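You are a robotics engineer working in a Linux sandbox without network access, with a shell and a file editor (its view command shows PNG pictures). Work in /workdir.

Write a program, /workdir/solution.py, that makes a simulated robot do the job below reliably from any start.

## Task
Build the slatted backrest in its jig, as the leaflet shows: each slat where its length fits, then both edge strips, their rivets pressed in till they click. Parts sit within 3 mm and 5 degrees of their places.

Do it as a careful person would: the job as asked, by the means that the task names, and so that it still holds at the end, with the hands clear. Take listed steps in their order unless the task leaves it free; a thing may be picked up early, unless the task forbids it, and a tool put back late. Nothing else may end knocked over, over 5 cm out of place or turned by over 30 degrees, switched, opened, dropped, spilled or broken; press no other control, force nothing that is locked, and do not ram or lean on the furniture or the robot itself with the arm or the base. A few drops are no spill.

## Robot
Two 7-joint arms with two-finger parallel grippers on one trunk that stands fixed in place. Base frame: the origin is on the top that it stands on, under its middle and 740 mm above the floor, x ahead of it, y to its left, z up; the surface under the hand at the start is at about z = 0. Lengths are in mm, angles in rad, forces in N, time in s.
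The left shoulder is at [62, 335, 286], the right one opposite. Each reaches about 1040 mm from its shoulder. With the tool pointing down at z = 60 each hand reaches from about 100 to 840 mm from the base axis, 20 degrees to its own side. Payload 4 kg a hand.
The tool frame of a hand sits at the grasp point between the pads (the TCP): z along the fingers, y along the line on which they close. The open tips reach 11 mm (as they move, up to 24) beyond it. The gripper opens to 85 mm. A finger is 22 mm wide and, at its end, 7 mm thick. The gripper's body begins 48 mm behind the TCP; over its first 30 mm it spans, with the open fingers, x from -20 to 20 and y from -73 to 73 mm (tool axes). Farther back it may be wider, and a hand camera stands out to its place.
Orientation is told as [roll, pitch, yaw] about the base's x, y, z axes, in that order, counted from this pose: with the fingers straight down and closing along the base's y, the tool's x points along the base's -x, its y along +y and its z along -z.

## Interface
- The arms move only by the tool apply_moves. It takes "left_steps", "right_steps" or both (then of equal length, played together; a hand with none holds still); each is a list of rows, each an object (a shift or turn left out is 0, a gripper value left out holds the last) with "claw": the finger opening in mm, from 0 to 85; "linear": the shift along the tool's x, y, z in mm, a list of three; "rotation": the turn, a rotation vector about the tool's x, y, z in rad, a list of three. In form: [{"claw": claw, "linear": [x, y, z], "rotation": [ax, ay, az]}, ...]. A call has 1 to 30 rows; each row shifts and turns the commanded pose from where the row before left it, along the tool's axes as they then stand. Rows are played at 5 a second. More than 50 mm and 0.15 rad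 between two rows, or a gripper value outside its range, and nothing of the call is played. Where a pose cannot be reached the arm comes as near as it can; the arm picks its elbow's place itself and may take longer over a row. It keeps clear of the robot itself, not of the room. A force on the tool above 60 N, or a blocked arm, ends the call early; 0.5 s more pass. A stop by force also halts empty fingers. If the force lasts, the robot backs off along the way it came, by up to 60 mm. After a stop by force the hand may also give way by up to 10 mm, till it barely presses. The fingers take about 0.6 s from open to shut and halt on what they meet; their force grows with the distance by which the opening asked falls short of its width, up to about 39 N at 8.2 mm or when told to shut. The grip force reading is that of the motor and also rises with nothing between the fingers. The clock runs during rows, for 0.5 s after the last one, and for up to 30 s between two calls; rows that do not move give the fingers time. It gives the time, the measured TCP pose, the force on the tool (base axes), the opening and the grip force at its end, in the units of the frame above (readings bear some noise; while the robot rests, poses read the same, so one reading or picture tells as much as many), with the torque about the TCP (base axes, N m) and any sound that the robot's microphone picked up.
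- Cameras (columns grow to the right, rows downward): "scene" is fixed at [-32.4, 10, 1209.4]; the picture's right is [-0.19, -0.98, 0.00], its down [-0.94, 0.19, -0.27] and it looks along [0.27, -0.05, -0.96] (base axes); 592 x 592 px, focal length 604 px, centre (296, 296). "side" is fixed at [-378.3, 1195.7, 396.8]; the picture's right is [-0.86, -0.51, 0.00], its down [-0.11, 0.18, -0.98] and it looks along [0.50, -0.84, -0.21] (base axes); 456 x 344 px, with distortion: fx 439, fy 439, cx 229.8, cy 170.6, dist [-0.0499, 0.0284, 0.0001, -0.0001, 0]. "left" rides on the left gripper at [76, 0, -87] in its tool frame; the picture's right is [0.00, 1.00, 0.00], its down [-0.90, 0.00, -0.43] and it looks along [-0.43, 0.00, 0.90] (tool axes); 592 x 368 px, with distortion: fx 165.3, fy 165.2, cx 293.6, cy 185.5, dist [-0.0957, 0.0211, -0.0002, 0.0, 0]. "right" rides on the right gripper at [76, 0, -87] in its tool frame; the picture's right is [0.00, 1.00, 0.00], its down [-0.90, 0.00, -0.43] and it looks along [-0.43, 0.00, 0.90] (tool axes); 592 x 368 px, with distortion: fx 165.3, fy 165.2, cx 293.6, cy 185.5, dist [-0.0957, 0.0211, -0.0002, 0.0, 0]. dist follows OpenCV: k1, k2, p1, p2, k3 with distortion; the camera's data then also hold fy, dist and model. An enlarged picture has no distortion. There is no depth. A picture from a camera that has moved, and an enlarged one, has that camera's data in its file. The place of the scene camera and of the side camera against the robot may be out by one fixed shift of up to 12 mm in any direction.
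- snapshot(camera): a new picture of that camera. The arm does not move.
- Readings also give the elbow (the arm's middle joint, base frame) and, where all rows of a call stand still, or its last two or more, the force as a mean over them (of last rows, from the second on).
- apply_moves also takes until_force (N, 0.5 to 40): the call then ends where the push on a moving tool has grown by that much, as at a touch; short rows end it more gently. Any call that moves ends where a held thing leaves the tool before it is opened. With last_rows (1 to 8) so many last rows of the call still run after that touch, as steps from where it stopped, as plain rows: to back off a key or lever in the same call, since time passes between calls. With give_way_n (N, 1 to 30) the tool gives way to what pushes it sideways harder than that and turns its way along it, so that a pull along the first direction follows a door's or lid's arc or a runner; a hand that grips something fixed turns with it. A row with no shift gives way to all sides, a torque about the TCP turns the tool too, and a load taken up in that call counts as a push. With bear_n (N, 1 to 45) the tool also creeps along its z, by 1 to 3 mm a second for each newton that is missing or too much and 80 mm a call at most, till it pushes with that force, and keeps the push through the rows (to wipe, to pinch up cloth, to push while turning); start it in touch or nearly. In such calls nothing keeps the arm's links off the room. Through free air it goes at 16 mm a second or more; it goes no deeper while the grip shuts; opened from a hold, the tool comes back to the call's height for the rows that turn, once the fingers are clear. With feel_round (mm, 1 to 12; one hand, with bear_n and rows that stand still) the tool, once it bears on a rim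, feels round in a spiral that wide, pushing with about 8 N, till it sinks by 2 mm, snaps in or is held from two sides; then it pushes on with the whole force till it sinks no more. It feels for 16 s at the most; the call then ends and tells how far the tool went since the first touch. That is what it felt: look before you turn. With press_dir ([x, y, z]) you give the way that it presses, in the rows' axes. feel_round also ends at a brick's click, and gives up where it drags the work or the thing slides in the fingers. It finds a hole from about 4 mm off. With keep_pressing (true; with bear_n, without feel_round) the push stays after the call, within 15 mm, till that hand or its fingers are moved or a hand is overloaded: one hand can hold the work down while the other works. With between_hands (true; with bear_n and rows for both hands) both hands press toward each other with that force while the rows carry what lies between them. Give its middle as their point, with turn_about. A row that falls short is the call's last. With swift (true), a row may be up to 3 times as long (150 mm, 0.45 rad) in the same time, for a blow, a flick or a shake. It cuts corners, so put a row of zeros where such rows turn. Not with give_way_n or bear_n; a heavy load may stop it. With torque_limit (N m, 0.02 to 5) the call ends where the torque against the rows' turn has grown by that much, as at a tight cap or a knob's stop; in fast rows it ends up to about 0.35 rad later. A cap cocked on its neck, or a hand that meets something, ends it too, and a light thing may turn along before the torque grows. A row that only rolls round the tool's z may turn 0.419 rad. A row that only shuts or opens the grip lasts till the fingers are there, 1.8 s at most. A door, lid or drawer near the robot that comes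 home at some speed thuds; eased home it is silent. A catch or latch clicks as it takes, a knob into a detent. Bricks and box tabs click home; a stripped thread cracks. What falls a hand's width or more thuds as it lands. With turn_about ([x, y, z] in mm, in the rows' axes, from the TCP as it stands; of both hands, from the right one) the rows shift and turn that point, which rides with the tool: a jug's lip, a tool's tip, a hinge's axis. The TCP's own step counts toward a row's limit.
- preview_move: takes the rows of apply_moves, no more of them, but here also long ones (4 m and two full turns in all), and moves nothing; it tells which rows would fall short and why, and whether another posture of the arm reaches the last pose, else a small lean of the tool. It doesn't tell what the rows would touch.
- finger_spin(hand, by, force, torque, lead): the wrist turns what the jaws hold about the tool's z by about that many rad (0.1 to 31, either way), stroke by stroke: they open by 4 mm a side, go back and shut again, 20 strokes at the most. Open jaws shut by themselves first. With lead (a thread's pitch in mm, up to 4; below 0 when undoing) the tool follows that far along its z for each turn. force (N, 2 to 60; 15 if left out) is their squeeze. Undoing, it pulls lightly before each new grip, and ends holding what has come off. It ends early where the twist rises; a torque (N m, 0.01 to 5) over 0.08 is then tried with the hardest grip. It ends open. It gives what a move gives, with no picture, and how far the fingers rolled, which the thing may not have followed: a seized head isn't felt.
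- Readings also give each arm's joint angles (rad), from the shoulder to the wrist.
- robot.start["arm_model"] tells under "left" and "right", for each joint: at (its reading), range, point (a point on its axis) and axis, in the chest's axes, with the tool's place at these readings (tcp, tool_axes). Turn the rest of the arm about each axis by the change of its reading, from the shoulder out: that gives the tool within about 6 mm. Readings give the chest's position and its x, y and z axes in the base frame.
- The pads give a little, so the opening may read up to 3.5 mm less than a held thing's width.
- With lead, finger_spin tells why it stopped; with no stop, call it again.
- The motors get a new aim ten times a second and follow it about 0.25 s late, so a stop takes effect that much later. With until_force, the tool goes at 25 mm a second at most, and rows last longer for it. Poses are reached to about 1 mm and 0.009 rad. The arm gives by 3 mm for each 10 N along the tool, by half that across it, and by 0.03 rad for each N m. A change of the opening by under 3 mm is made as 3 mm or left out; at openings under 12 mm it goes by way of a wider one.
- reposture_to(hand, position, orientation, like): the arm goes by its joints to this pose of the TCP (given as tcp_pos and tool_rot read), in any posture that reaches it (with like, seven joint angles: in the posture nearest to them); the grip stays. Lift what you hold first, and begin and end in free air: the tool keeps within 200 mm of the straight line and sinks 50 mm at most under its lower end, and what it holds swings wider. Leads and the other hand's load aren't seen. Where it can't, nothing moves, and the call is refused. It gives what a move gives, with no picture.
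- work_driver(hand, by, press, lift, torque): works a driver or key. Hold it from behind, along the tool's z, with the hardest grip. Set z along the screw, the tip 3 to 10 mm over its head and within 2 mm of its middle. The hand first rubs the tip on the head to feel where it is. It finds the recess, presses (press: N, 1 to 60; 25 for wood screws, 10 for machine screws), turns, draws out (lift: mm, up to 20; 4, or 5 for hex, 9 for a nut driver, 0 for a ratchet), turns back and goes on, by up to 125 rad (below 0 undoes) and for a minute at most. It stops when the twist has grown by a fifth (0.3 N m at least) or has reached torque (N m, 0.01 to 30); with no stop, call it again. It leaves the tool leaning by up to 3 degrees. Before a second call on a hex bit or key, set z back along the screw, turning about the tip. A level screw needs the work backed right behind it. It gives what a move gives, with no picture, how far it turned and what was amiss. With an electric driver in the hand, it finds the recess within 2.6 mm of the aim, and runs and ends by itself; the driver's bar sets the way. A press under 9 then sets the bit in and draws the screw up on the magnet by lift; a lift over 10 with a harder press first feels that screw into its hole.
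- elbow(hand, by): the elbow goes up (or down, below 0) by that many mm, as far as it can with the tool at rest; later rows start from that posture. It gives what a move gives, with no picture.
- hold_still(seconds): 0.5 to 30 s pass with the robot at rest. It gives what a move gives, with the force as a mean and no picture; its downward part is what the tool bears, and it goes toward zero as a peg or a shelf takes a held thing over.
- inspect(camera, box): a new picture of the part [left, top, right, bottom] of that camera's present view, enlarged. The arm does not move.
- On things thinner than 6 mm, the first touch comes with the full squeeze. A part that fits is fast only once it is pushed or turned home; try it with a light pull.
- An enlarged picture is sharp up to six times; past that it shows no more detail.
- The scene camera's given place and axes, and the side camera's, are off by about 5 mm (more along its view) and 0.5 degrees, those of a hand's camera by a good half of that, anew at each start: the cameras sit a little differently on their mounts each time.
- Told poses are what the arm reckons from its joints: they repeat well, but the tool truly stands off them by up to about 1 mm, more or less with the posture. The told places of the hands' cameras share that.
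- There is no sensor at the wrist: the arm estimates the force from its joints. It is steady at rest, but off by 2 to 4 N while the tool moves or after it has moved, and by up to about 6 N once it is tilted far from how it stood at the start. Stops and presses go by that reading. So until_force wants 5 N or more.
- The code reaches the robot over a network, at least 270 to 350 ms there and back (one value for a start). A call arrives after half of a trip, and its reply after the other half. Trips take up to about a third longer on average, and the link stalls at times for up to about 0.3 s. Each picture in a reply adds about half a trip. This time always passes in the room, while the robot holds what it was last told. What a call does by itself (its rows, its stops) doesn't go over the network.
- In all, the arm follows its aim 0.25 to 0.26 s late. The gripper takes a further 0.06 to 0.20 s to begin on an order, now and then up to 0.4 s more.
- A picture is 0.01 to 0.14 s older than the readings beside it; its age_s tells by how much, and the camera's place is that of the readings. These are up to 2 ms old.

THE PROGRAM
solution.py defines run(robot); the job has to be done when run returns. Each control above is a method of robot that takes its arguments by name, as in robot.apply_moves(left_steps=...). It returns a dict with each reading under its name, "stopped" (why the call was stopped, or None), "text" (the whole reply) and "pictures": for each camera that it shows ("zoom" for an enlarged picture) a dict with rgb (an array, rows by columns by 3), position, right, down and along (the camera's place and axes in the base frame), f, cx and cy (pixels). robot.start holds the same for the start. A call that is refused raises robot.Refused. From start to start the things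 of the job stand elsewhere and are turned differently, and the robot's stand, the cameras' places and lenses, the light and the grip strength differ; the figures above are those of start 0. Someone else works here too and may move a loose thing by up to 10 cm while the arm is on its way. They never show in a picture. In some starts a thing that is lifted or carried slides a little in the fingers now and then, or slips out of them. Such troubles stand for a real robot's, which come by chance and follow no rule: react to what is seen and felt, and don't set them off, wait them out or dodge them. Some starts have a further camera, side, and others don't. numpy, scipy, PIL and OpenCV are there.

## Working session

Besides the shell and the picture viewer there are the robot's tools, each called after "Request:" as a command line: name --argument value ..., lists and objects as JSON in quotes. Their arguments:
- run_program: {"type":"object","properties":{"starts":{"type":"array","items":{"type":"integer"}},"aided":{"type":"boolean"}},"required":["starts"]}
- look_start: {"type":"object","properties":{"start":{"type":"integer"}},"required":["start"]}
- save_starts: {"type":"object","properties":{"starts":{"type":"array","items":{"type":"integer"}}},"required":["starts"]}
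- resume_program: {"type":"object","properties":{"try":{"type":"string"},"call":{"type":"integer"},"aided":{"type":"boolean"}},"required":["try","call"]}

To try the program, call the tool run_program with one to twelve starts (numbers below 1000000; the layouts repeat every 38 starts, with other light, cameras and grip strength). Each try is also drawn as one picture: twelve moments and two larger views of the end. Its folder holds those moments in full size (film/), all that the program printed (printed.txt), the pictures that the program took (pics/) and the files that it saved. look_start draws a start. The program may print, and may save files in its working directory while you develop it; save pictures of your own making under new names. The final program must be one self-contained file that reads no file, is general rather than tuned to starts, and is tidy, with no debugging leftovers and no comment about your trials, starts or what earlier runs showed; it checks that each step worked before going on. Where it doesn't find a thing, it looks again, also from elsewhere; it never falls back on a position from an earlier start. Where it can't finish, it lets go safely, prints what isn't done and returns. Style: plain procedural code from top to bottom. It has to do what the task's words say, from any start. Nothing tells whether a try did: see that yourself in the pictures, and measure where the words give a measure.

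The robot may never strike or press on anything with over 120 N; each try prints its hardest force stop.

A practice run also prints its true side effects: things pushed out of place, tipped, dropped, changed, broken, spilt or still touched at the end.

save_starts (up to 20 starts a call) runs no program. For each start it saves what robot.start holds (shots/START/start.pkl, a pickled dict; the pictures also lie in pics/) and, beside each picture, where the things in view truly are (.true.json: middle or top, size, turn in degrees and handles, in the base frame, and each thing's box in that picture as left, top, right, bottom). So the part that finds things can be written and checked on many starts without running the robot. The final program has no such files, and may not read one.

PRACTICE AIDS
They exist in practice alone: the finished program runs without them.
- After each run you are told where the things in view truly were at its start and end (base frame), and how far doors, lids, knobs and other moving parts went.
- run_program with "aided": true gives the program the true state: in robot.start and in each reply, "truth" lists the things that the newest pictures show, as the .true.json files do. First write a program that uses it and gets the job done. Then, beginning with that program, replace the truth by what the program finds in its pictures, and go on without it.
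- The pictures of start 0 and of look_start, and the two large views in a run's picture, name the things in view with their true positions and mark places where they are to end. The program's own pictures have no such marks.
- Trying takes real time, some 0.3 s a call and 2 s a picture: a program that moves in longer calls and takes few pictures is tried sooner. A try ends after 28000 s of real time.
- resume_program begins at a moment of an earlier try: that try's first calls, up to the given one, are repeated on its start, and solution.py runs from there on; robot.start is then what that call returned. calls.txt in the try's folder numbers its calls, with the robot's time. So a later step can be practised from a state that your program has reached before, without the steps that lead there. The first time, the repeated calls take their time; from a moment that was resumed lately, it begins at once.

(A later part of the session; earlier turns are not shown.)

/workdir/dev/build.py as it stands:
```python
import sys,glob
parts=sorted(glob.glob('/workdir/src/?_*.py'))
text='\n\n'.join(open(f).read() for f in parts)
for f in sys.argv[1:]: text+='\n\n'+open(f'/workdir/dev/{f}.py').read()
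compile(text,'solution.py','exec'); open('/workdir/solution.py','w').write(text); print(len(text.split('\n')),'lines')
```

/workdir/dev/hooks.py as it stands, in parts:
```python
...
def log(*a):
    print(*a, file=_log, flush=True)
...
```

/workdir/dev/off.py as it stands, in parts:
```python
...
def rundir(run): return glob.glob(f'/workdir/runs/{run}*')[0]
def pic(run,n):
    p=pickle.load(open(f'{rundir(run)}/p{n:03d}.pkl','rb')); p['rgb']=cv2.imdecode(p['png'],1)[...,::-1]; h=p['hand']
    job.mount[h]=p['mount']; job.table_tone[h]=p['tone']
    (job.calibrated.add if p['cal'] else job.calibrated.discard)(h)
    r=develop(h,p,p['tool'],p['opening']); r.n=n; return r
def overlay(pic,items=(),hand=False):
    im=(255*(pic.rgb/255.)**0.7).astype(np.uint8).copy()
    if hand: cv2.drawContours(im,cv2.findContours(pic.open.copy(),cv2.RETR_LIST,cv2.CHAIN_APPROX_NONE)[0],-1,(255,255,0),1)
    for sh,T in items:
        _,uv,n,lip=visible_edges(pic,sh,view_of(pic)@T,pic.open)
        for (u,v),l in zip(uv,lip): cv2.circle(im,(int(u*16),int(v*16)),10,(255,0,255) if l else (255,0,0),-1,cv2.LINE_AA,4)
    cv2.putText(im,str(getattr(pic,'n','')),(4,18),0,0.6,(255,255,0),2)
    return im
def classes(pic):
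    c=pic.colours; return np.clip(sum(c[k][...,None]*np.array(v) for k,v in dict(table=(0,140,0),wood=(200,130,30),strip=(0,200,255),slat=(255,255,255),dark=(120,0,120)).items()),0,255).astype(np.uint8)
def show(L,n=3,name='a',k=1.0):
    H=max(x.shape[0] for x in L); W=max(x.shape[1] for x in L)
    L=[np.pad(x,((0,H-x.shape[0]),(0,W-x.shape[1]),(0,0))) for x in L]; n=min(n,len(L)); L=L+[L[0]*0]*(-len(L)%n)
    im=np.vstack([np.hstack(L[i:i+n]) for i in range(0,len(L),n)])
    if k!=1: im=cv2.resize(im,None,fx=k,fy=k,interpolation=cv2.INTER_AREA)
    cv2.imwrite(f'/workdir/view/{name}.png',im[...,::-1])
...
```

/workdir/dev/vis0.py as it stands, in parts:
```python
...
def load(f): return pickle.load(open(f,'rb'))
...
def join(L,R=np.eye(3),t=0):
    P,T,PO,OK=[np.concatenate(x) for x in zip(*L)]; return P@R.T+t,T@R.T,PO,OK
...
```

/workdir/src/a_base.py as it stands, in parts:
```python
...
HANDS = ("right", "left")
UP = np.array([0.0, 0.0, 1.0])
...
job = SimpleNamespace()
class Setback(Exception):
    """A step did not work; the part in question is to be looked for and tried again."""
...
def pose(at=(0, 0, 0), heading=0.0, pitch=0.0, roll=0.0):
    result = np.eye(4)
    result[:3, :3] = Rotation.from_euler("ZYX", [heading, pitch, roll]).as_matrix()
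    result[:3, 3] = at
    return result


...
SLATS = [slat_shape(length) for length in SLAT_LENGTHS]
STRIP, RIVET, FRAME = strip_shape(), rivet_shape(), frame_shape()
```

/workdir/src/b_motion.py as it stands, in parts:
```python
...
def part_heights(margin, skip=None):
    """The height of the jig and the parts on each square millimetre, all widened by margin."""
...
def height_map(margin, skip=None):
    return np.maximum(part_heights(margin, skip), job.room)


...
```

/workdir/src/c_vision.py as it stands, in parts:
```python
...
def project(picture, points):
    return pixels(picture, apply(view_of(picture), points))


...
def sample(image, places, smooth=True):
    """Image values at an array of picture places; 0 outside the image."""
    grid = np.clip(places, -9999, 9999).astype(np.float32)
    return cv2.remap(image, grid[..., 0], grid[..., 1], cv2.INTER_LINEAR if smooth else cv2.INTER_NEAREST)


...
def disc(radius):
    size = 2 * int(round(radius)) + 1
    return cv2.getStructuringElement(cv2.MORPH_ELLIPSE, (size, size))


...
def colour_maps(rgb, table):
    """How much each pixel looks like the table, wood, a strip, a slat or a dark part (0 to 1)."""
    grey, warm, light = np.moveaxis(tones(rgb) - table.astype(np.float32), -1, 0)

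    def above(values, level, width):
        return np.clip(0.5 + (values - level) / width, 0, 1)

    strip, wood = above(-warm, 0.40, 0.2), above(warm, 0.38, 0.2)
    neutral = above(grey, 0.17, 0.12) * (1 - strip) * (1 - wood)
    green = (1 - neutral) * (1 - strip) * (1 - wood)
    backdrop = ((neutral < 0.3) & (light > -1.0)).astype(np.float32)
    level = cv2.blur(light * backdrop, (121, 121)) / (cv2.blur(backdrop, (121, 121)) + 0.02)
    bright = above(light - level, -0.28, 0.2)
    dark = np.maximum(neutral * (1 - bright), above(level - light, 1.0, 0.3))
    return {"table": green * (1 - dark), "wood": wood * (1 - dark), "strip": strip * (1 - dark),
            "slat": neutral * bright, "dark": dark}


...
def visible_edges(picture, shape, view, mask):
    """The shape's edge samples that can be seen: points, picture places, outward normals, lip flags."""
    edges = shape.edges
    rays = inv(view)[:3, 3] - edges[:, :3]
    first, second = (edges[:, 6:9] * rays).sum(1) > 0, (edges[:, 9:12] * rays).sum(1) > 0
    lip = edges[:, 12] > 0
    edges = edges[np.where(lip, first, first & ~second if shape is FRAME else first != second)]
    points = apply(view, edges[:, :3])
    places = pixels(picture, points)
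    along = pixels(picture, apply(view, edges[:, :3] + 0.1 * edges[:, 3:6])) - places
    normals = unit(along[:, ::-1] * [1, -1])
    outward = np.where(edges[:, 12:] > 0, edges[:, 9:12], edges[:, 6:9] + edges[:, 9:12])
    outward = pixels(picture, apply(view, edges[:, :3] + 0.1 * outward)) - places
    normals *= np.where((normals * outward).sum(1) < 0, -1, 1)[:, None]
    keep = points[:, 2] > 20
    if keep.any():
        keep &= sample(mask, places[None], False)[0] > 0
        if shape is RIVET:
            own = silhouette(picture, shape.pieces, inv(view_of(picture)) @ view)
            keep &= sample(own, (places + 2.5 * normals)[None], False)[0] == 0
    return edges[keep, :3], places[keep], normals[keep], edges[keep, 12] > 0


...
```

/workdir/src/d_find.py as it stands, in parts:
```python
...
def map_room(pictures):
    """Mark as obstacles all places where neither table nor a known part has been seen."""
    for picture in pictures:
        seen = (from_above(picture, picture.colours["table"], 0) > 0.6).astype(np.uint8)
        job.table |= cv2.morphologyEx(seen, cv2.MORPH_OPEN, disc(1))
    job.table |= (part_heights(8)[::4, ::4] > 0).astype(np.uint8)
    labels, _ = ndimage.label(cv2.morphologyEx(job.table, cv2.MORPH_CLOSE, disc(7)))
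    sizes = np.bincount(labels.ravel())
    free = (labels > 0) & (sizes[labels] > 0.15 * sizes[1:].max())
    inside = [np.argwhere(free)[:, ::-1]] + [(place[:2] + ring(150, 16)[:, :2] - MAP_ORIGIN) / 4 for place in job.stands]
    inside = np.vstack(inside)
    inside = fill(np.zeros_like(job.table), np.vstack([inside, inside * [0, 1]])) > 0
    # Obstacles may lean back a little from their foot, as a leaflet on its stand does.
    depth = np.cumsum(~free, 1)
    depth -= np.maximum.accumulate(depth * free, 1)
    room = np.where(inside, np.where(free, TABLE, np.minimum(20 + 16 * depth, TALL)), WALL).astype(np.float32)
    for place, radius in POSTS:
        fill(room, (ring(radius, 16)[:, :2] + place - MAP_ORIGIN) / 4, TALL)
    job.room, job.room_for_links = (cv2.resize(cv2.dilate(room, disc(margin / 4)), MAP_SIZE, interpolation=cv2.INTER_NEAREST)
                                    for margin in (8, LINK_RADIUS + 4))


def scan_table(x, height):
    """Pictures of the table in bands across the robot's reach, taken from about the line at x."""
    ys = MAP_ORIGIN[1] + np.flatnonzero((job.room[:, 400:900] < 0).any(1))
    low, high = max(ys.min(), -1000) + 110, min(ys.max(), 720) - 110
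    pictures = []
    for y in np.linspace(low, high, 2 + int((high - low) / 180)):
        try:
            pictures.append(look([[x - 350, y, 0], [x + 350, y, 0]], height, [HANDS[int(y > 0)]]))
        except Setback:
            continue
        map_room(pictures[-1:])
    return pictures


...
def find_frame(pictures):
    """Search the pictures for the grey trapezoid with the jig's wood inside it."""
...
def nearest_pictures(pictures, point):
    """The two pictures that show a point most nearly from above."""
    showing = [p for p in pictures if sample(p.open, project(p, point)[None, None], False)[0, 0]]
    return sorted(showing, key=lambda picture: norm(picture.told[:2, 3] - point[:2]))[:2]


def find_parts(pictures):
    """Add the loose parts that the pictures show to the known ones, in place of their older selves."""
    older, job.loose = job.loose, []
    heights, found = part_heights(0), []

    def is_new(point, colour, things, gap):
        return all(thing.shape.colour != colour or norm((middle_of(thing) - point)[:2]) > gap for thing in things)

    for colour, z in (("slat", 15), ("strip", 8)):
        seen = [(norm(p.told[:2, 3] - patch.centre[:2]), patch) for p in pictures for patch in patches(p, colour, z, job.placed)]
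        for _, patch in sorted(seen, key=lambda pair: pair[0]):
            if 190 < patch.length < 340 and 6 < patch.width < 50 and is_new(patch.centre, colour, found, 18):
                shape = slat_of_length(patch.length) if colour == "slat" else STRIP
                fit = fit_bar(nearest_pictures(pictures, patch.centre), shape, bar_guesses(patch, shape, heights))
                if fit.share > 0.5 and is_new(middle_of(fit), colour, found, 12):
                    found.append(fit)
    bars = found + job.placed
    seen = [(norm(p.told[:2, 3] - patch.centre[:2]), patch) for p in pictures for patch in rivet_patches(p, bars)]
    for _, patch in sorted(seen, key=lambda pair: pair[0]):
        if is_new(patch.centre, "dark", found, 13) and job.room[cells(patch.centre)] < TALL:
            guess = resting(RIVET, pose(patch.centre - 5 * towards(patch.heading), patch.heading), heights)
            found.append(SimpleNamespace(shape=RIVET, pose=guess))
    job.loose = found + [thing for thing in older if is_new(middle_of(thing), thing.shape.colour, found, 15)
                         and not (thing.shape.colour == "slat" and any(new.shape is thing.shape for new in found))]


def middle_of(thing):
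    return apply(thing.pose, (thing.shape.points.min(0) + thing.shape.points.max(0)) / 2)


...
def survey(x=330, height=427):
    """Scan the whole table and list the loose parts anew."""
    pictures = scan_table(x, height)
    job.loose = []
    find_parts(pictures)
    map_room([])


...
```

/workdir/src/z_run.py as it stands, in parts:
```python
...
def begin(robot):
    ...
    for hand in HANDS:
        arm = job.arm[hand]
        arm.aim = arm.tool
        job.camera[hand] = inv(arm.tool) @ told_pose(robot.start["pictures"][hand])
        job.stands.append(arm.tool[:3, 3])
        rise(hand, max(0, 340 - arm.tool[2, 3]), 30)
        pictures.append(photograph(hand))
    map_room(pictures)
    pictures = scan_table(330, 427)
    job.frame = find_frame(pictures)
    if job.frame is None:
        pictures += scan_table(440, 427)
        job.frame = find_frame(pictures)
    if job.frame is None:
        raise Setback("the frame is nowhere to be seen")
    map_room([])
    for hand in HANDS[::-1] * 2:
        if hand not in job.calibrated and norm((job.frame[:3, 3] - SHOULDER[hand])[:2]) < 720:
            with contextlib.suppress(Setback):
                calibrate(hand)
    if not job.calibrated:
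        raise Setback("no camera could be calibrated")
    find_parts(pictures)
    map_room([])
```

```bash
cd /workdir; cat runs/017_start0/log.txt runs/017_start27/log.txt | cut -c1-170; python - <<'E'
import cv2,numpy as np
L=[cv2.imread(f'/workdir/runs/017_start{s}/room.png').transpose(1,0,2)[::-1,::-1] for s in (0,27)]
cv2.imwrite('/workdir/view/a.png',np.vstack(L))
E
```

```text
 look right pic 2 [ 330.2  -457.9   340.2   -89.93    0.    180.  ] [-0.65 -0.02  0.2   1.77  0.    1.39  1.12] cpu 0.3 t 14.9
 look right pic 3 [ 329.2  -294.8   340.    -89.93   -0.11  180.  ] [ 0.08 -0.09  0.04  1.84  0.    1.39  1.69] cpu 0.2 t 18.7
 look right pic 4 [ 330.3  -130.7   339.5   -89.87   -0.17  180.  ] [ 0.59  0.07  0.04  1.69 -0.01  1.39  2.21] cpu 0.4 t 30.4
 look right pic 5 [ 329.8    32.4   339.5   -89.87   -0.11 -179.89] [ 0.92  0.34  0.02  1.34 -0.01  1.46  2.5 ] cpu 0.4 t 36.4
 look left pic 6 [ 329.9   195.5   340.    -90.1     0.17 -179.89] [-0.09 -0.01 -0.36  1.76  0.    1.39  1.12] cpu 0.4 t 49.8
 look left pic 7 [ 330.    359.4   339.8   -89.99    0.11 -179.89] [ 0.16 -0.09 -0.04  1.84 -0.    1.39  1.69] cpu 0.2 t 53.2
 look left pic 8 [330.1  522.8  340.   -89.99  -0.11 180.  ] [ 0.61  0.05  0.02  1.7  -0.    1.39  2.2 ] cpu 0.2 t 56.5
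 look left pic 9 [329.5  686.4  340.2  -89.99  -0.11 180.  ] [ 0.92  0.33  0.01  1.35 -0.    1.46  2.5 ] cpu 0.2 t 59.4
frame [362.31 -17.51  20.53  -0.07  -0.04  -0.03] 2.6
 look left pic 10 [ 432.5    11.7   183.3  -157.6    -0.17 -179.89] [-0.68  0.54 -0.04  1.54  0.02  1.06  2.03] cpu 0.2 t 69.7
 look left pic 11 [308.6   36.3  183.4  -45.3   -0.23 180.  ] [-0.87  0.33  0.01  1.9  -0.01  0.91 -0.07] cpu 0.2 t 77.5
 look left pic 12 [ 333.1   -88.1   183.9    67.3    -0.23 -180.  ] [-1.01  0.56  0.03  1.51 -0.02  1.08 -2.15] cpu 0.4 t 87.8
calibrated left [-3.92  3.29  5.3   0.08  0.37 -0.04] frame [362.38 -15.29  23.55   0.31   0.     0.  ]
 look right pic 14 [333.7   55.1  186.4  -67.41  -0.23 179.89] [ 0.96  0.5  -0.01  1.6   0.    1.04  2.12] cpu 0.4 t 105.4
 look right pic 15 [ 308.7   -68.7   186.4    45.01   -0.11 -179.89] [ 0.79  0.27  0.02  1.97 -0.01  0.9   0.03] cpu 0.2 t 113.1
 look right pic 16 [ 432.7   -44.7   186.6   157.54   -0.17 -179.89] [ 0.62  0.5   0.05  1.61 -0.02  1.04 -2.08] cpu 0.3 t 121.0
calibrated right [-1.49  2.18 -2.95  0.    0.4  -0.21] frame [360.62 -16.01  24.12   0.13   0.     0.  ]
  part slat2 [ 329.73 -400.52    0.91  179.78   -0.23    0.5 ] 0.84 0.97
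  part slat5 [ 338.85 -339.93    1.07  177.44   -0.02   -0.08] 0.83 0.95
  part slat6 [361.94 251.91   0.21 176.88  -0.21   0.99] 0.78 0.95
  part slat1 [361.6  319.36   1.12   1.92   0.    -0.19] 0.79 0.97
  part slat4 [355.41 358.64   1.17   0.18   0.18   0.01] 0.91 0.97
  part slat3 [369.4  207.38   1.14   0.57   0.19  -1.25] 0.91 0.97
  part slat0 [ 355.3  -289.97    2.42    0.12    0.21   -1.19] 0.97 0.98
  part strip [417.98 423.49  -0.61  12.35   0.43  -3.91] 0.8 0.97
  part strip [ 422.36 -501.59    0.57   30.92    0.13   -0.7 ] 1.0 1.0
  part rivet [ 309.15 -217.48   10.98   73.22    0.      0.  ] -1 -1
  part rivet [ 260.82 -270.65   14.93   83.68    0.      0.  ] -1 -1
  part rivet [ 225.22 -234.17    6.95  166.67    0.      0.  ] -1 -1
  part rivet [ 154.83 -258.61    6.95   20.39    0.      0.  ] -1 -1
  part rivet [232.15 687.7    6.95   6.4    0.     0.  ] -1 -1
  part rivet [ 600.68 -139.18    6.95   21.37    0.      0.  ] -1 -1
  part rivet [697.17  69.71   6.95  69.56   0.     0.  ] -1 -1
 look right pic 2 [ 330.1  -813.6   339.9   -90.16    0.11  180.  ] [-1.06  0.61 -0.    0.9   0.    1.63  0.51] cpu 0.2 t 7.7
 look right pic 3 [ 330.1  -647.4   340.6   -89.82   -0.11 -179.89] [-0.89  0.25  0.02  1.46 -0.01  1.43  0.7 ] cpu 0.2 t 10.9
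 look right pic 4 [ 329.7  -480.6   339.8   -89.87   -0.11 -179.94] [-0.57  0.    0.06  1.75 -0.    1.39  1.06] cpu 0.2 t 13.7
 look right pic 5 [ 329.7  -313.5   339.9   -89.82   -0.11 -179.89] [ 0.04 -0.09  0.02  1.84 -0.    1.39  1.62] cpu 0.2 t 17.2
 look right pic 6 [ 329.6  -147.    340.5   -89.82    0.   -179.89] [ 0.54  0.04  0.06  1.71 -0.    1.39  2.16] cpu 0.4 t 28.9
 look right pic 7 [329.5   20.3  339.8  -89.82   0.   180.  ] [ 0.9   0.31  0.01  1.38 -0.01  1.45  2.48] cpu 0.4 t 35.0
 look left pic 8 [329.5  185.6  339.7  -89.99   0.11 179.89] [-0.08  0.01 -0.41  1.75  0.    1.39  1.08] cpu 0.4 t 48.4
 look left pic 9 [ 330.4   352.7   339.8   -89.99    0.   -179.89] [ 0.18 -0.09 -0.08  1.84 -0.01  1.39  1.67] cpu 0.2 t 51.9
 look left pic 10 [ 329.7   519.6   339.8   -89.93    0.   -179.89] [ 0.42  0.04  0.21  1.71 -0.01  1.39  2.2 ] cpu 0.2 t 55.2
 look left pic 11 [ 330.2   686.1   340.1   -90.16    0.23 -180.  ] [ 0.93  0.32 -0.    1.36  0.    1.46  2.5 ] cpu 0.2 t 58.5
frame [ 313.67 -464.76   21.79    0.23   -0.      0.02] 2.7
 look right pic 12 [ 313.6  -540.9   184.8    89.82    0.23 -179.89] [-0.68  0.21 -0.02  2.06 -0.    0.87 -2.26] cpu 0.3 t 71.4
 look right pic 13 [ 243.2  -436.2   185.1   -22.26    0.   -179.89] [-0.45 -0.05 -0.08  2.36 -0.    0.83 -0.14] cpu 0.3 t 79.4
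 look right pic 14 [ 367.7  -410.9   184.6  -134.91   -0.17 -180.  ] [-0.23  0.19 -0.03  2.09  0.    0.86  2.09] cpu 0.2 t 87.5
calibrated right [ 1.88  2.55 -0.71  0.06 -0.11  0.27] frame [ 312.07 -465.67   24.04    0.18    0.      0.  ]
  part slat3 [ 307.05 -239.16   -0.34 -179.86   -0.2     0.33] 0.79 0.97
  part slat6 [ 292.15 -197.41   -0.51    1.66    0.03    0.78] 0.85 0.97
  part slat4 [293.25   8.92   7.4    3.45   1.49   1.87] 0.69 0.02
  part slat1 [ 316.83 -145.1     0.42  177.93    0.24   -0.8 ] 0.89 0.97
  part slat5 [ 295.55 -803.48   -0.23    1.05   -0.05   -1.66] 0.98 0.98
  part slat2 [ 197.66 -869.     -1.1     0.29    0.35   -0.2 ] 0.95 0.98
  part slat0 [  48.37 -709.5    26.77    4.23    2.46 -172.19] 0.66 0.9
  part strip [ 391.1  -942.96   -2.85  164.37    2.24    0.02] 1.0 1.0
  part strip [186.54 -68.11  -0.3    9.33  -0.09   0.1 ] 0.87 1.0
  part rivet [ 262.48 -762.97    6.95    0.05    0.      0.  ] -1 -1
  part rivet [447.55 253.76   6.95   2.12   0.     0.  ] -1 -1
  part rivet [193.88 561.59   6.95  95.38   0.     0.  ] -1 -1
  part rivet [ 141.17 -608.38    6.95  167.66    0.      0.  ] -1 -1
  part rivet [191.44 253.92   6.95  97.55   0.     0.  ] -1 -1
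  part rivet [449.93 298.65   6.95  22.84   0.     0.  ] -1 -1
  part rivet [548.09 361.53   6.95   0.06   0.     0.  ] -1 -1
  part rivet [   8.98 -567.13    6.95   18.66    0.      0.  ] -1 -1
  part rivet [   6.29 -341.69    6.95  175.13    0.      0.  ] -1 -1
```

View /workdir/view/a.png

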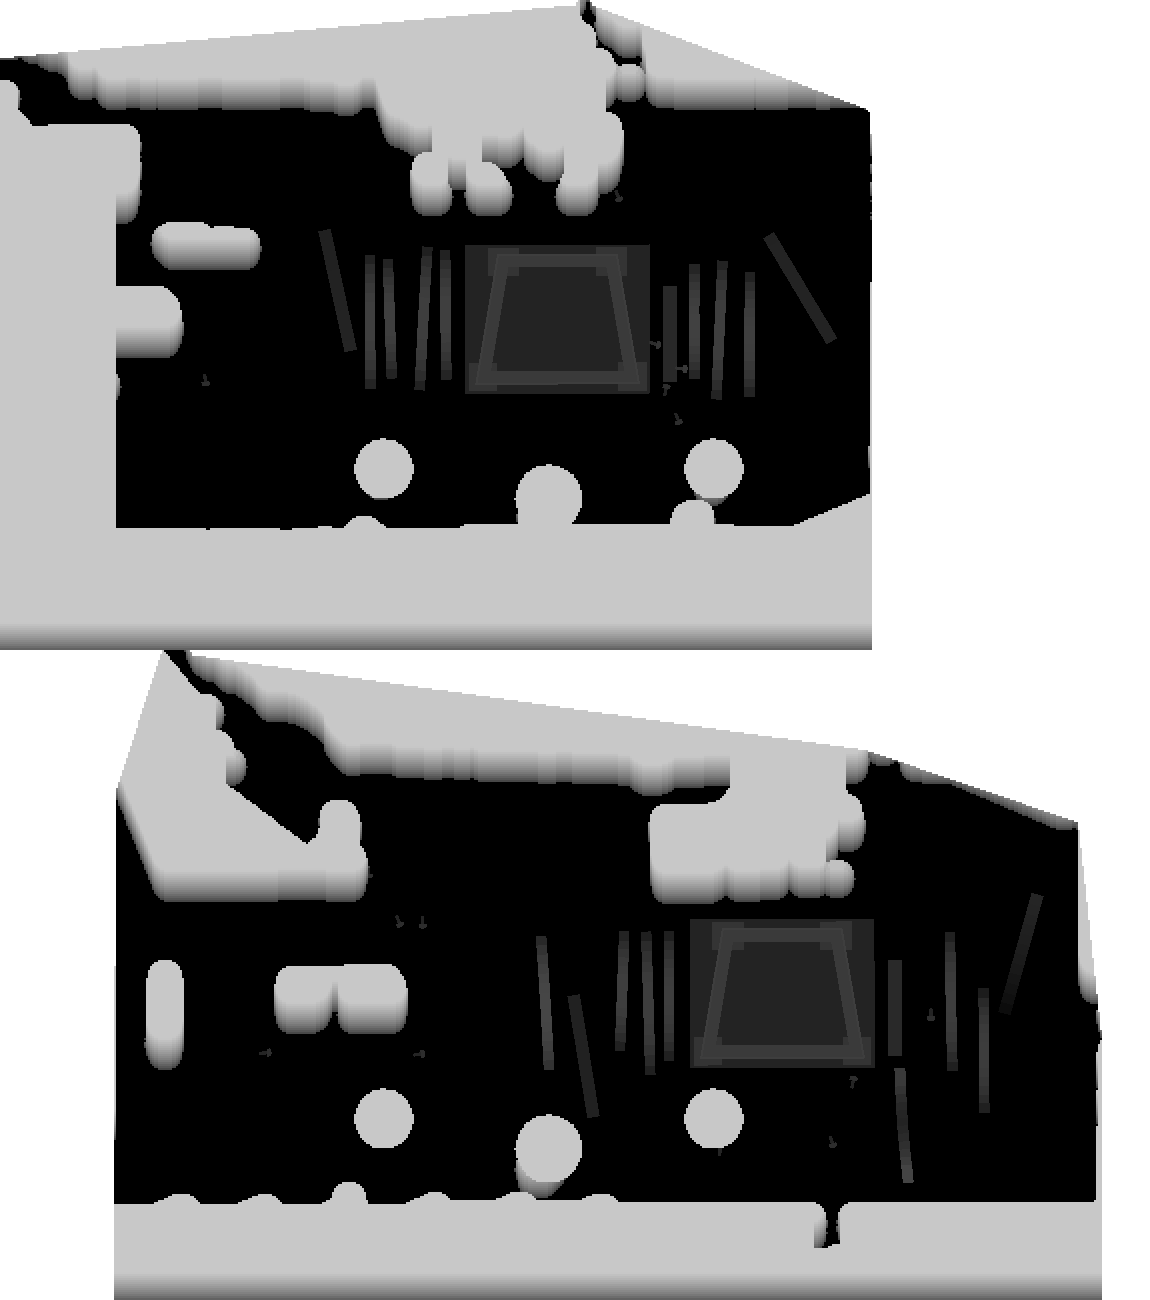

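```bash
cd /workdir && cat > dev/t2.py <<'E'
exec(open('/workdir/dev/off.py').read())
L=[]
for n in (2,3,6,9):
    p=pic('017_start27',n); L+=[overlay(p,hand=True),classes(p)]
show(L,4,'b',0.75)
E
python dev/t2.py
```

```text
(no output)
```

View /workdir/view/b.png

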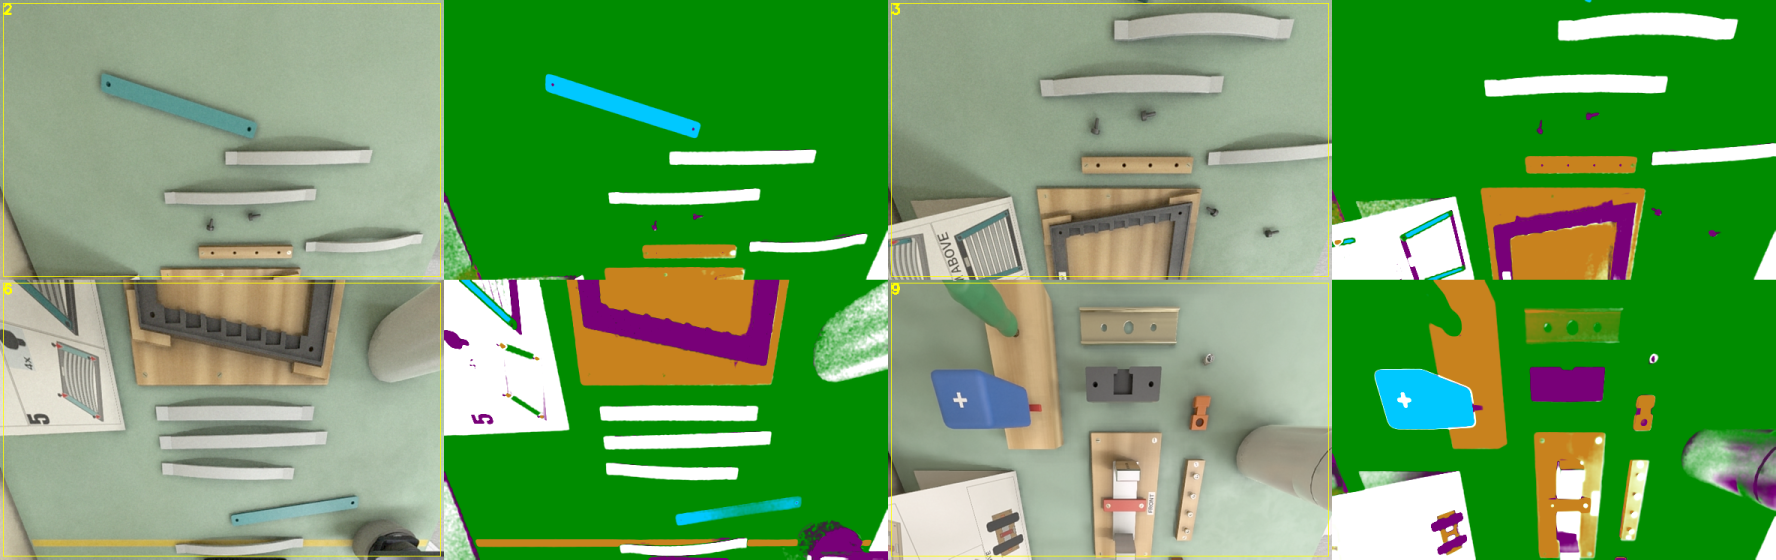

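```bash
cd /workdir && python - <<'E'
s=open('src/c_vision.py').read()
s=s.replace("        if shape is RIVET:\n","        if shape.colour != \"dark\" or shape is RIVET:\n")
s=s.replace('''            keep &= sample(own, (places + 2.5 * normals)[None], False)[0] == 0
''','''            keep &= (sample(own, (places + 2.0 * normals)[None], False)[0] == 0) | (edges[:, 12] > 0)
''')
s=s.replace('''    return {"table": green * (1 - dark),''','''    bare = above(-abs(grey), -0.13, 0.06) * above(-abs(warm), -0.22, 0.1)
    return {"table": bare * (1 - dark),''').replace("    green = (1 - neutral) * (1 - strip) * (1 - wood)\n","")
open('src/c_vision.py','w').write(s)
s=open('src/d_find.py').read()
s=s.replace("cv2.MORPH_OPEN, disc(1))\n    job.table |= (part","cv2.MORPH_OPEN, disc(2))\n    job.table |= (part").replace("cv2.MORPH_CLOSE, disc(7)","cv2.MORPH_CLOSE, disc(4)").replace("part_heights(8)[::4","part_heights(10)[::4")
s=s.replace('''    low, high = max(ys.min(), -1000) + 110, min(ys.max(), 720) - 110
''','''    low, high = np.clip((-900, 700) if job.frame is None else job.frame[1, 3] + np.array([-520, 440]),
                        ys.min() + 110, ys.max() - 110)
''')
s=s.replace("for y in np.linspace(low, high, 2 + int((high - low) / 180)):","for y in np.linspace(low, high, 2 + int((high - low) / 195)):")
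open('src/d_find.py','w').write(s)
s=open('src/z_run.py').read()
a=s.index("    pictures = scan_table(330, 427)"); b=s.index("    for hand in HANDS[::-1] * 2")
s=s[:a]+'''    job.frame = find_frame(pictures)
    pictures = []
    for x in (330, 440):
        pictures += scan_table(x, 427)
        job.frame = find_frame(pictures)
        if job.frame is not None:
            break
    else:
        raise Setback("the frame is nowhere to be seen")
    find_parts(pictures)
    map_room([])
'''+s[b:]
s=s.replace('''    find_parts(pictures)
    map_room([])
''','''    find_parts(pictures)
    map_room([])
''',1)
s=s[:s.rindex("    find_parts(pictures)")]+"    job.loose = []\n    find_parts(pictures)\n    map_room([])\n"
open('src/z_run.py','w').write(s)
E
python dev/build.py hooks x2
```

```text
1176 lines
```

Request:
run_program --starts '[1,2,3,13,14,35]' --aided true

```text
start 1: the program ran to its end; ended at 115 s after 38 calls; force stops 0; side effects: none; picture: runs/018_start1/film.png
truly, at the start (base frame, mm): back slat middle [344.0, 120.0, 14.0], turned -6.0 degrees; back slat middle [399.0, 171.0, 14.0], turned 0.0 degrees; back slat middle [341.0, 214.0, 14.0], turned 0.0 degrees; back slat middle [353.0, 264.0, 14.0], turned -2.0 degrees; back slat middle [361.0, -663.0, 14.0], turned 9.0 degrees; back slat middle [239.0, -406.0, 14.0], turned -10.0 degrees; back slat middle [318.0, -490.0, 14.0], turned -7.0 degrees; edge strip middle [377.0, 340.0, 4.0], turned 101.0 degrees; edge strip middle [376.0, -561.0, 4.0], turned -90.0 degrees; push rivet middle [412.0, -364.0, 8.0], turned -93.0 degrees; push rivet middle [149.0, -136.0, 8.0], turned -129.0 degrees; push rivet middle [146.0, -230.0, 8.0], turned 151.0 degrees; push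 rivet middle [185.0, -313.0, 8.0], turned -148.0 degrees; leaflet middle [655.0, -111.0, 133.0], turned -90.0 degrees; backrest frame middle [361.0, -115.0, 19.0], turned -90.0 degrees
truly, at the end (base frame, mm): back slat middle [344.0, 120.0, 14.0], turned -6.0 degrees; back slat middle [399.0, 171.0, 14.0], turned 0.0 degrees; back slat middle [341.0, 214.0, 14.0], turned 0.0 degrees; back slat middle [353.0, 264.0, 14.0], turned -2.0 degrees; back slat middle [361.0, -663.0, 14.0], turned 9.0 degrees; back slat middle [239.0, -406.0, 14.0], turned -10.0 degrees; back slat middle [318.0, -490.0, 14.0], turned -7.0 degrees; edge strip middle [377.0, 340.0, 4.0], turned 101.0 degrees; edge strip middle [376.0, -561.0, 4.0], turned -90.0 degrees; push rivet middle [412.0, -364.0, 8.0], turned -93.0 degrees; push rivet middle [149.0, -136.0, 8.0], turned -129.0 degrees; push rivet middle [146.0, -230.0, 8.0], turned 151.0 degrees; push rivet middle [185.0, -313.0, 8.0], turned -148.0 degrees; backrest frame middle [361.0, -115.0, 19.0], turned -90.0 degrees; leaflet middle [655.0, -111.0, 133.0], turned -90.0 degrees; cross screwdriver middle [500.0, 527.0, 101.0], turned -90.0 degrees
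13 things 96 s real 114.0

start 2: the program ran to its end; ended at 119 s after 42 calls; force stops 0; side effects: none; picture: runs/018_start2/film.png
truly, at the start (base frame, mm): back slat middle [384.0, 206.0, 14.0], turned 0.0 degrees; back slat middle [328.0, 256.0, 14.0], turned 1.0 degrees; back slat middle [280.0, 300.0, 14.0], turned -1.0 degrees; back slat middle [354.0, 364.0, 14.0], turned 4.0 degrees; back slat middle [388.0, -292.0, 14.0], turned -180.0 degrees; back slat middle [356.0, -340.0, 14.0], turned 0.0 degrees; back slat middle [404.0, -400.0, 14.0], turned 171.0 degrees; edge strip middle [353.0, 435.0, 4.0], turned -81.0 degrees; edge strip middle [439.0, -534.0, 4.0], turned 107.0 degrees; push rivet middle [169.0, -21.0, 8.0], turned -151.0 degrees; push rivet middle [127.0, -82.0, 8.0], turned -115.0 degrees; push rivet middle [156.0, -203.0, 8.0], turned -114.0 degrees; push rivet middle [313.0, -214.0, 6.0], turned -91.0 degrees; backrest frame middle [361.0, -15.0, 19.0], turned -90.0 degrees; leaflet middle [648.0, -20.0, 133.0], turned -96.0 degrees
truly, at the end (base frame, mm): back slat middle [384.0, 206.0, 14.0], turned 0.0 degrees; back slat middle [328.0, 256.0, 14.0], turned 1.0 degrees; back slat middle [280.0, 300.0, 14.0], turned -1.0 degrees; back slat middle [354.0, 364.0, 14.0], turned 4.0 degrees; back slat middle [388.0, -292.0, 14.0], turned -180.0 degrees; back slat middle [356.0, -340.0, 14.0], turned 0.0 degrees; back slat middle [404.0, -400.0, 14.0], turned 171.0 degrees; edge strip middle [353.0, 435.0, 4.0], turned -81.0 degrees; edge strip middle [439.0, -534.0, 4.0], turned 107.0 degrees; push rivet middle [169.0, -21.0, 8.0], turned -151.0 degrees; push rivet middle [127.0, -82.0, 8.0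], turned -115.0 degrees; push rivet middle [156.0, -203.0, 8.0], turned -114.0 degrees; push rivet middle [313.0, -214.0, 6.0], turned -91.0 degrees; backrest frame middle [361.0, -15.0, 19.0], turned -90.0 degrees; leaflet middle [648.0, -20.0, 133.0], turned -96.0 degrees; arm pad middle [326.0, 520.0, 14.0], turned -90.0 degrees
17 things 101 s real 117.9

start 3: the program ran to its end; ended at 111 s after 36 calls; force stops 0; side effects: none; picture: runs/018_start3/film.png
truly, at the start (base frame, mm): back slat middle [356.0, 210.0, 14.0], turned 0.0 degrees; back slat middle [323.0, 247.0, 14.0], turned 0.0 degrees; back slat middle [310.0, 299.0, 14.0], turned 7.0 degrees; back slat middle [409.0, 360.0, 14.0], turned -3.0 degrees; back slat middle [369.0, -288.0, 14.0], turned 3.0 degrees; back slat middle [300.0, -340.0, 14.0], turned -175.0 degrees; back slat middle [357.0, -402.0, 14.0], turned 2.0 degrees; edge strip middle [398.0, 439.0, 4.0], turned -97.0 degrees; edge strip middle [490.0, -471.0, 4.0], turned 85.0 degrees; push rivet middle [234.0, -537.0, 8.0], turned 143.0 degrees; push rivet middle [124.0, -170.0, 8.0], turned -136.0 degrees; push rivet middle [154.0, -224.0, 8.0], turned -163.0 degrees; push rivet middle [461.0, -214.0, 8.0], turned -53.0 degrees; backrest frame middle [361.0, -15.0, 19.0], turned -90.0 degrees; leaflet middle [662.0, 16.0, 133.0], turned -91.0 degrees
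truly, at the end (base frame, mm): back slat middle [356.0, 210.0, 14.0], turned 0.0 degrees; back slat middle [323.0, 247.0, 14.0], turned 0.0 degrees; back slat middle [310.0, 299.0, 14.0], turned 7.0 degrees; back slat middle [409.0, 360.0, 14.0], turned -3.0 degrees; back slat middle [369.0, -288.0, 14.0], turned 3.0 degrees; back slat middle [300.0, -340.0, 14.0], turned -175.0 degrees; back slat middle [357.0, -402.0, 14.0], turned 2.0 degrees; edge strip middle [398.0, 439.0, 4.0], turned -97.0 degrees; edge strip middle [490.0, -471.0, 4.0], turned 85.0 degrees; push rivet middle [234.0, -537.0, 8.0], turned 143.0 degrees; push rivet middle [124.0, -170.0, 8.0], turned -136.0 degrees; push rivet middle [154.0, -224.0, 8.0], turned -163.0 degrees; push rivet middle [461.0, -214.0, 8.0], turned -53.0 degrees; backrest frame middle [361.0, -15.0, 19.0], turned -90.0 degrees; leaflet middle [662.0, 16.0, 133.0], turned -91.0 degrees; arm pad middle [326.0, 520.0, 14.0], turned -90.0 degrees
14 things 92 s real 110.1

start 13: the program ran to its end; ended at 112 s after 38 calls; force stops 0; side effects: none; picture: runs/018_start13/film.png
truly, at the start (base frame, mm): back slat middle [291.0, 116.0, 14.0], turned 4.0 degrees; back slat middle [356.0, 160.0, 14.0], turned 0.0 degrees; back slat middle [348.0, 208.0, 14.0], turned -3.0 degrees; back slat middle [406.0, 256.0, 14.0], turned 2.0 degrees; back slat middle [289.0, -400.0, 14.0], turned 177.0 degrees; back slat middle [384.0, -447.0, 14.0], turned -2.0 degrees; back slat middle [309.0, -496.0, 14.0], turned 3.0 degrees; edge strip middle [300.0, 327.0, 4.0], turned -93.0 degrees; edge strip middle [341.0, -540.0, 4.0], turned -90.0 degrees; push rivet middle [194.0, -235.0, 12.0], turned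 179.0 degrees; push rivet middle [315.0, -653.0, 8.0], turned 146.0 degrees; push rivet middle [305.0, -580.0, 8.0], turned -15.0 degrees; push rivet middle [449.0, -392.0, 8.0], turned -91.0 degrees; leaflet middle [664.0, -75.0, 133.0], turned -88.0 degrees; backrest frame middle [361.0, -115.0, 19.0], turned -90.0 degrees
truly, at the end (base frame, mm): back slat middle [291.0, 116.0, 14.0], turned 4.0 degrees; back slat middle [356.0, 160.0, 14.0], turned 0.0 degrees; back slat middle [348.0, 208.0, 14.0], turned -3.0 degrees; back slat middle [406.0, 256.0, 14.0], turned 2.0 degrees; back slat middle [289.0, -400.0, 14.0], turned 177.0 degrees; back slat middle [384.0, -447.0, 14.0], turned -2.0 degrees; back slat middle [309.0, -496.0, 14.0], turned 3.0 degrees; edge strip middle [300.0, 327.0, 4.0], turned -93.0 degrees; edge strip middle [341.0, -540.0, 4.0], turned -90.0 degrees; push rivet middle [194.0, -235.0, 12.0], turned 179.0 degrees; push rivet middle [315.0, -653.0, 8.0], turned 146.0 degrees; push rivet middle [305.0, -580.0, 8.0], turned -15.0 degrees; push rivet middle [449.0, -392.0, 8.0], turned -91.0 degrees; backrest frame middle [361.0, -115.0, 19.0], turned -90.0 degrees; leaflet middle [664.0, -75.0, 133.0], turned -88.0 degrees; cross screwdriver middle [500.0, 528.0, 101.0], turned -90.0 degrees
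truly, parts that move: way bar (green end pushed in: it drives in; red: o slides from -5 (shut) to 5 (open) mm: 5 at the start, 5 to 5 on the way, 5 at the end
15 things 94 s real 111.2

start 14: the program ran to its end; ended at 114 s after 36 calls; force stops 0; side effects: none; picture: runs/018_start14/film.png
truly, at the start (base frame, mm): back slat middle [246.0, 205.0, 14.0], turned 12.0 degrees; back slat middle [461.0, 271.0, 14.0], turned 0.0 degrees; back slat middle [356.0, 310.0, 14.0], turned 0.0 degrees; back slat middle [369.0, 353.0, 14.0], turned 3.0 degrees; back slat middle [362.0, -290.0, 14.0], turned 0.0 degrees; back slat middle [340.0, -341.0, 14.0], turned -6.0 degrees; back slat middle [356.0, -390.0, 14.0], turned 0.0 degrees; edge strip middle [244.0, 408.0, 4.0], turned -94.0 degrees; edge strip middle [336.0, -434.0, 4.0], turned -91.0 degrees; push rivet middle [401.0, -204.0, 10.0], turned -126.0 degrees; push rivet middle [203.0, -159.0, 10.0], turned -165.0 degrees; push rivet middle [397.0, -489.0, 8.0], turned 43.0 degrees; push rivet middle [128.0, -72.0, 8.0], turned -142.0 degrees; backrest frame middle [361.0, -15.0, 19.0], turned -90.0 degrees; leaflet middle [642.0, -50.0, 133.0], turned -85.0 degrees; arm pad middle [326.0, 520.0, 14.0], turned -90.0 degrees
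truly, at the end (base frame, mm): back slat middle [246.0, 205.0, 14.0], turned 12.0 degrees; back slat middle [461.0, 271.0, 14.0], turned 0.0 degrees; back slat middle [356.0, 310.0, 14.0], turned 0.0 degrees; back slat middle [369.0, 353.0, 14.0], turned 3.0 degrees; back slat middle [362.0, -290.0, 14.0], turned 0.0 degrees; back slat middle [340.0, -341.0, 14.0], turned -6.0 degrees; back slat middle [356.0, -390.0, 14.0], turned 0.0 degrees; edge strip middle [244.0, 408.0, 4.0], turned -94.0 degrees; edge strip middle [336.0, -434.0, 4.0], turned -91.0 degrees; push rivet middle [401.0, -204.0, 10.0], turned -126.0 degrees; push rivet middle [203.0, -159.0, 10.0], turned -165.0 degrees; push rivet middle [397.0, -489.0, 8.0], turned 43.0 degrees; push rivet middle [128.0, -72.0, 8.0], turned -142.0 degrees; backrest frame middle [361.0, -15.0, 19.0], turned -90.0 degrees; leaflet middle [642.0, -50.0, 133.0], turned -85.0 degrees; arm pad middle [326.0, 520.0, 14.0], turned -90.0 degrees
14 things 95 s real 113.0

start 35: the program ran to its end; ended at 93 s after 34 calls; force stops 0; side effects: none; picture: runs/018_start35/film.png
truly, at the start (base frame, mm): back slat middle [145.0, 63.0, 14.0], turned 78.0 degrees; back slat middle [309.0, 240.0, 14.0], turned 2.0 degrees; back slat middle [378.0, 301.0, 14.0], turned 3.0 degrees; back slat middle [450.0, 347.0, 14.0], turned 1.0 degrees; back slat middle [335.0, -290.0, 14.0], turned 3.0 degrees; back slat middle [338.0, -348.0, 14.0], turned 0.0 degrees; back slat middle [396.0, -399.0, 14.0], turned -3.0 degrees; edge strip middle [279.0, 407.0, 4.0], turned -85.0 degrees; edge strip middle [322.0, -450.0, 4.0], turned -90.0 degrees; push rivet middle [498.0, -215.0, 12.0], turned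 -99.0 degrees; push rivet middle [457.0, -529.0, 8.0], turned -1.0 degrees; push rivet middle [163.0, -129.0, 8.0], turned 172.0 degrees; push rivet middle [85.0, -219.0, 8.0], turned -163.0 degrees; leaflet middle [630.0, 30.0, 133.0], turned -90.0 degrees; backrest frame middle [361.0, -15.0, 19.0], turned -90.0 degrees
truly, at the end (base frame, mm): back slat middle [145.0, 63.0, 14.0], turned 78.0 degrees; back slat middle [309.0, 240.0, 14.0], turned 2.0 degrees; back slat middle [378.0, 301.0, 14.0], turned 3.0 degrees; back slat middle [450.0, 347.0, 14.0], turned 1.0 degrees; back slat middle [335.0, -290.0, 14.0], turned 3.0 degrees; back slat middle [338.0, -348.0, 14.0], turned 0.0 degrees; back slat middle [396.0, -399.0, 14.0], turned -3.0 degrees; edge strip middle [279.0, 407.0, 4.0], turned -85.0 degrees; edge strip middle [322.0, -450.0, 4.0], turned -90.0 degrees; push rivet middle [498.0, -215.0, 12.0], turned -99.0 degrees; push rivet middle [457.0, -529.0, 8.0], turned -1.0 degrees; push rivet middle [163.0, -129.0, 8.0], turned 172.0 degrees; push rivet middle [85.0, -219.0, 8.0], turned -163.0 degrees; backrest frame middle [361.0, -15.0, 19.0], turned -90.0 degrees; leaflet middle [630.0, 30.0, 133.0], turned -90.0 degrees; arm pad middle [326.0, 520.0, 14.0], turned -90.0 degrees
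14 things 82 s real 92.0
```

```bash
cd /workdir && cat >> dev/off.py <<'E'
import re,json
def shape_named(n): return RIVET if n=='rivet' else STRIP if n=='strip' else SLATS[int(n[4])]
def name_of(sh): return 'rivet' if sh is RIVET else 'strip' if sh is STRIP else f'slat{[s is sh for s in SLATS].index(True)}'
def state(run,n=None):
    fs=sorted(glob.glob(rundir(run)+'/state*.pkl')); fs=[f for f in fs if n is None or int(f[-7:-4])<=n]
    d=pickle.load(open(fs[-1],'rb'))
    vars(job).update(table=d['table'],stands=d['stands'],frame=d['frame'],mount=d['mount'],table_tone=d['tone'],camera=d['camera'],calibrated=set(d['calibrated']),
        loose=[SimpleNamespace(shape=shape_named(a),pose=b) for a,b in d['loose']],placed=[SimpleNamespace(shape=shape_named(a),pose=b) for a,b in d['placed']],setbacks=[],missed_at=None,parking=False)
    map_room([]); return d
def pics(run,ns,keep=True):
    m,c=dict(job.mount),set(job.calibrated); P=[pic(run,n) for n in ns]
    if keep: job.mount,job.calibrated=m,c
    return P
def survey_ns(run):
    t=open(rundir(run)+'/log.txt').read(); t=t[:t.index('  part')]; return [int(x) for x in re.findall(r'pic (\d+)',t)]
def truth(s):
    T={}
    for f in sorted(glob.glob(f'/workdir/shots/{s%38}/pics/*.true.json')):
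        for t in json.load(open(f))['things']:
            if 'centre' in t: T[(t['name'],tuple(np.round(t['centre'])))]=t
    return list(T.values())
E
cat > dev/t3.py <<'E'
exec(open('/workdir/dev/off.py').read())
L=[];M=[]
for run in sys.argv[1:]:
    s=int(run.split('start')[1]); state(run); P=pics(run,survey_ns(run)); job.loose=[]; find_parts(P); map_room([]); T=truth(s)
    out=[]
    for x in job.loose:
        c=middle_of(x); nm={'slat':'back slat','strip':'edge strip','dark':'push rivet'}[x.shape.colour]
        t=min((t for t in T if t['name']==nm),key=lambda t:norm(t['centre'][:2]-c[:2])); e=c-t['centre']
        if x.shape is RIVET: out.append(f'r{norm(e[:2]):.0f}' if norm(e[:2])<15 else f'GHOST{c[:2].round()}')
        else: out.append(f"{name_of(x.shape)[-1]}({norm(e[:2]):.0f},{e[2]:.1f} {x.share:.2f}/{x.ends:.2f}{' UP?' if x.pose[2,2]<0.9 else ''}{' LEN' if abs(max(t['size'])-x.shape.length)>4 else ''})")
    print(run,' '.join(out))
    for t in T:
        if t['name']=='push rivet':
            p=nearest_pictures(P,np.array(t['centre']))[0]; u,v=project(p,np.array(t['centre'])).astype(int)
            mask=rivet_mask(p) if 'rivet_mask' in globals() else p.colours['dark']>0.5
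            f=lambda im:cv2.resize(np.pad(im,((24,24),(24,24),(0,0)))[v:v+48,u:u+48],None,fx=3,fy=3,interpolation=cv2.INTER_NEAREST)
            L.append(np.vstack([f(p.rgb.astype(np.uint8)),f(np.where(mask[...,None]>0,np.uint8([255,0,255]),classes(p)//2))]))
    M.append(cv2.cvtColor(np.clip(np.maximum(height_map(0),0)[::4,::4]**0.5*12,0,255).astype(np.uint8).T[::-1,::-1],cv2.COLOR_GRAY2RGB))
show(L,12); show(M,3,'b')
E
python dev/t3.py 018_start{1,2,3,13,14,35} 017_start{0,27} 2>&1 | tail -20
```

```text
018_start1 6(43,-1.1 0.95/0.96 LEN) 3(54,-2.1 0.78/0.97) 5(79,-1.8 0.78/0.96 LEN) 0(50,0.2 0.96/0.97 LEN) 2(10,-1.4 0.79/0.97) 1(8,-1.7 0.80/0.97) 4(53,-1.8 0.79/0.98) p(78,-1.3 0.80/0.82) p(41,-1.0 0.89/1.00) p(65,14.4 0.53/0.14 UP?) GHOST[ 314. -653.] GHOST[ 306. -577.] GHOST[ 448. -394.] GHOST[ 194. -234.] GHOST[-11. 300.]
018_start2 5(9,-5.3 0.79/0.27) 6(1,2.9 0.87/0.81) 3(2,0.4 0.78/0.97) 2(7,-10.7 1.00/1.00) 4(2,1.3 0.78/0.97) 0(7,-7.7 0.91/0.87) 1(2,0.5 0.81/0.98) p(1,0.1 0.95/1.00) p(7,-10.7 1.00/1.00) GHOST[ 282. -177.] r5 r5 r7 r10 GHOST[  1. 403.] GHOST[724. 225.] GHOST[745. 228.]
018_start3 6(1,-0.0 0.78/0.97) 5(1,-1.2 0.81/0.98) 3(1,0.2 0.78/0.97) 2(1,-0.7 0.79/0.97) 0(1,-0.8 0.92/0.97) 1(1,-0.6 0.82/0.95) 4(0,-0.2 0.79/0.98) p(1,-1.0 0.96/1.00) p(1,-0.4 1.00/1.00) r2 r4 r4 r3 GHOST[ 589. -189.]
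018_start13 6(1,-1.1 0.95/0.96) 3(1,-2.1 0.78/0.97) 5(1,-1.8 0.78/0.96) 0(1,0.2 0.96/0.97) 2(1,-1.4 0.79/0.97) 1(1,-1.7 0.80/0.97) 4(1,-1.8 0.79/0.98) p(1,-1.3 0.80/0.82) p(0,-1.0 0.89/1.00) p(16,14.4 0.53/0.14 UP?) r1 r3 r2 r1 GHOST[-11. 300.]
018_start14 5(0,-0.9 0.80/0.96) 0(0,-1.4 0.94/0.97) 2(0,-0.7 0.78/0.97) 1(2,0.0 0.81/0.95) 4(2,0.3 0.81/0.98) 3(2,-0.3 0.78/0.95) 6(2,0.1 0.94/0.97) p(2,-0.0 0.87/0.79) p(1,-0.6 0.75/1.00) r4 r2 r3 r4 GHOST[  8. 395.]
018_start35 5(1,1.9 0.91/0.98) 6(0,-0.5 0.78/0.95) 0(1,1.9 0.95/0.95) 1(1,-1.3 0.84/0.97) 2(0,2.5 0.89/0.98) 4(1,-1.1 0.83/0.97) 3(1,-2.0 0.65/1.00) p(1,-0.9 0.86/1.00) p(1,1.2 0.98/1.00) p(21,-1.3 0.61/0.04) r4 r2 r4 r4
017_start0 2(1,0.4 0.84/0.97) 5(0,0.6 0.83/0.95) 6(2,-0.3 0.78/0.95) 1(2,0.6 0.79/0.97) 4(1,0.7 0.91/0.97) 3(1,0.6 0.91/0.97) 0(1,1.9 0.97/0.98) p(2,-0.6 0.80/0.97) p(1,0.5 1.00/1.00) r3 r1 r3 r2 GHOST[239. 688.] GHOST[ 607. -137.] GHOST[700.  76.] GHOST[622. 292.] GHOST[699. 313.]
017_start27 3(1,-0.8 0.79/0.97) 6(2,-1.0 0.85/0.97) 4(3,6.9 0.69/0.02) 1(2,-0.1 0.89/0.97) 5(1,-0.7 0.98/0.98) 2(1,-1.6 0.95/0.98) 0(4,-0.6 0.66/0.90 UP?) p(0,-3.0 1.00/1.00) p(1,-0.3 0.87/1.00) r4 GHOST[454. 254.] GHOST[193. 568.] r3 GHOST[191. 261.] GHOST[456. 301.] GHOST[555. 362.] r9 GHOST[  -0. -341.] GHOST[198. -13.] GHOST[ 770. -646.] GHOST[188. 243.] GHOST[181. 340.]
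```

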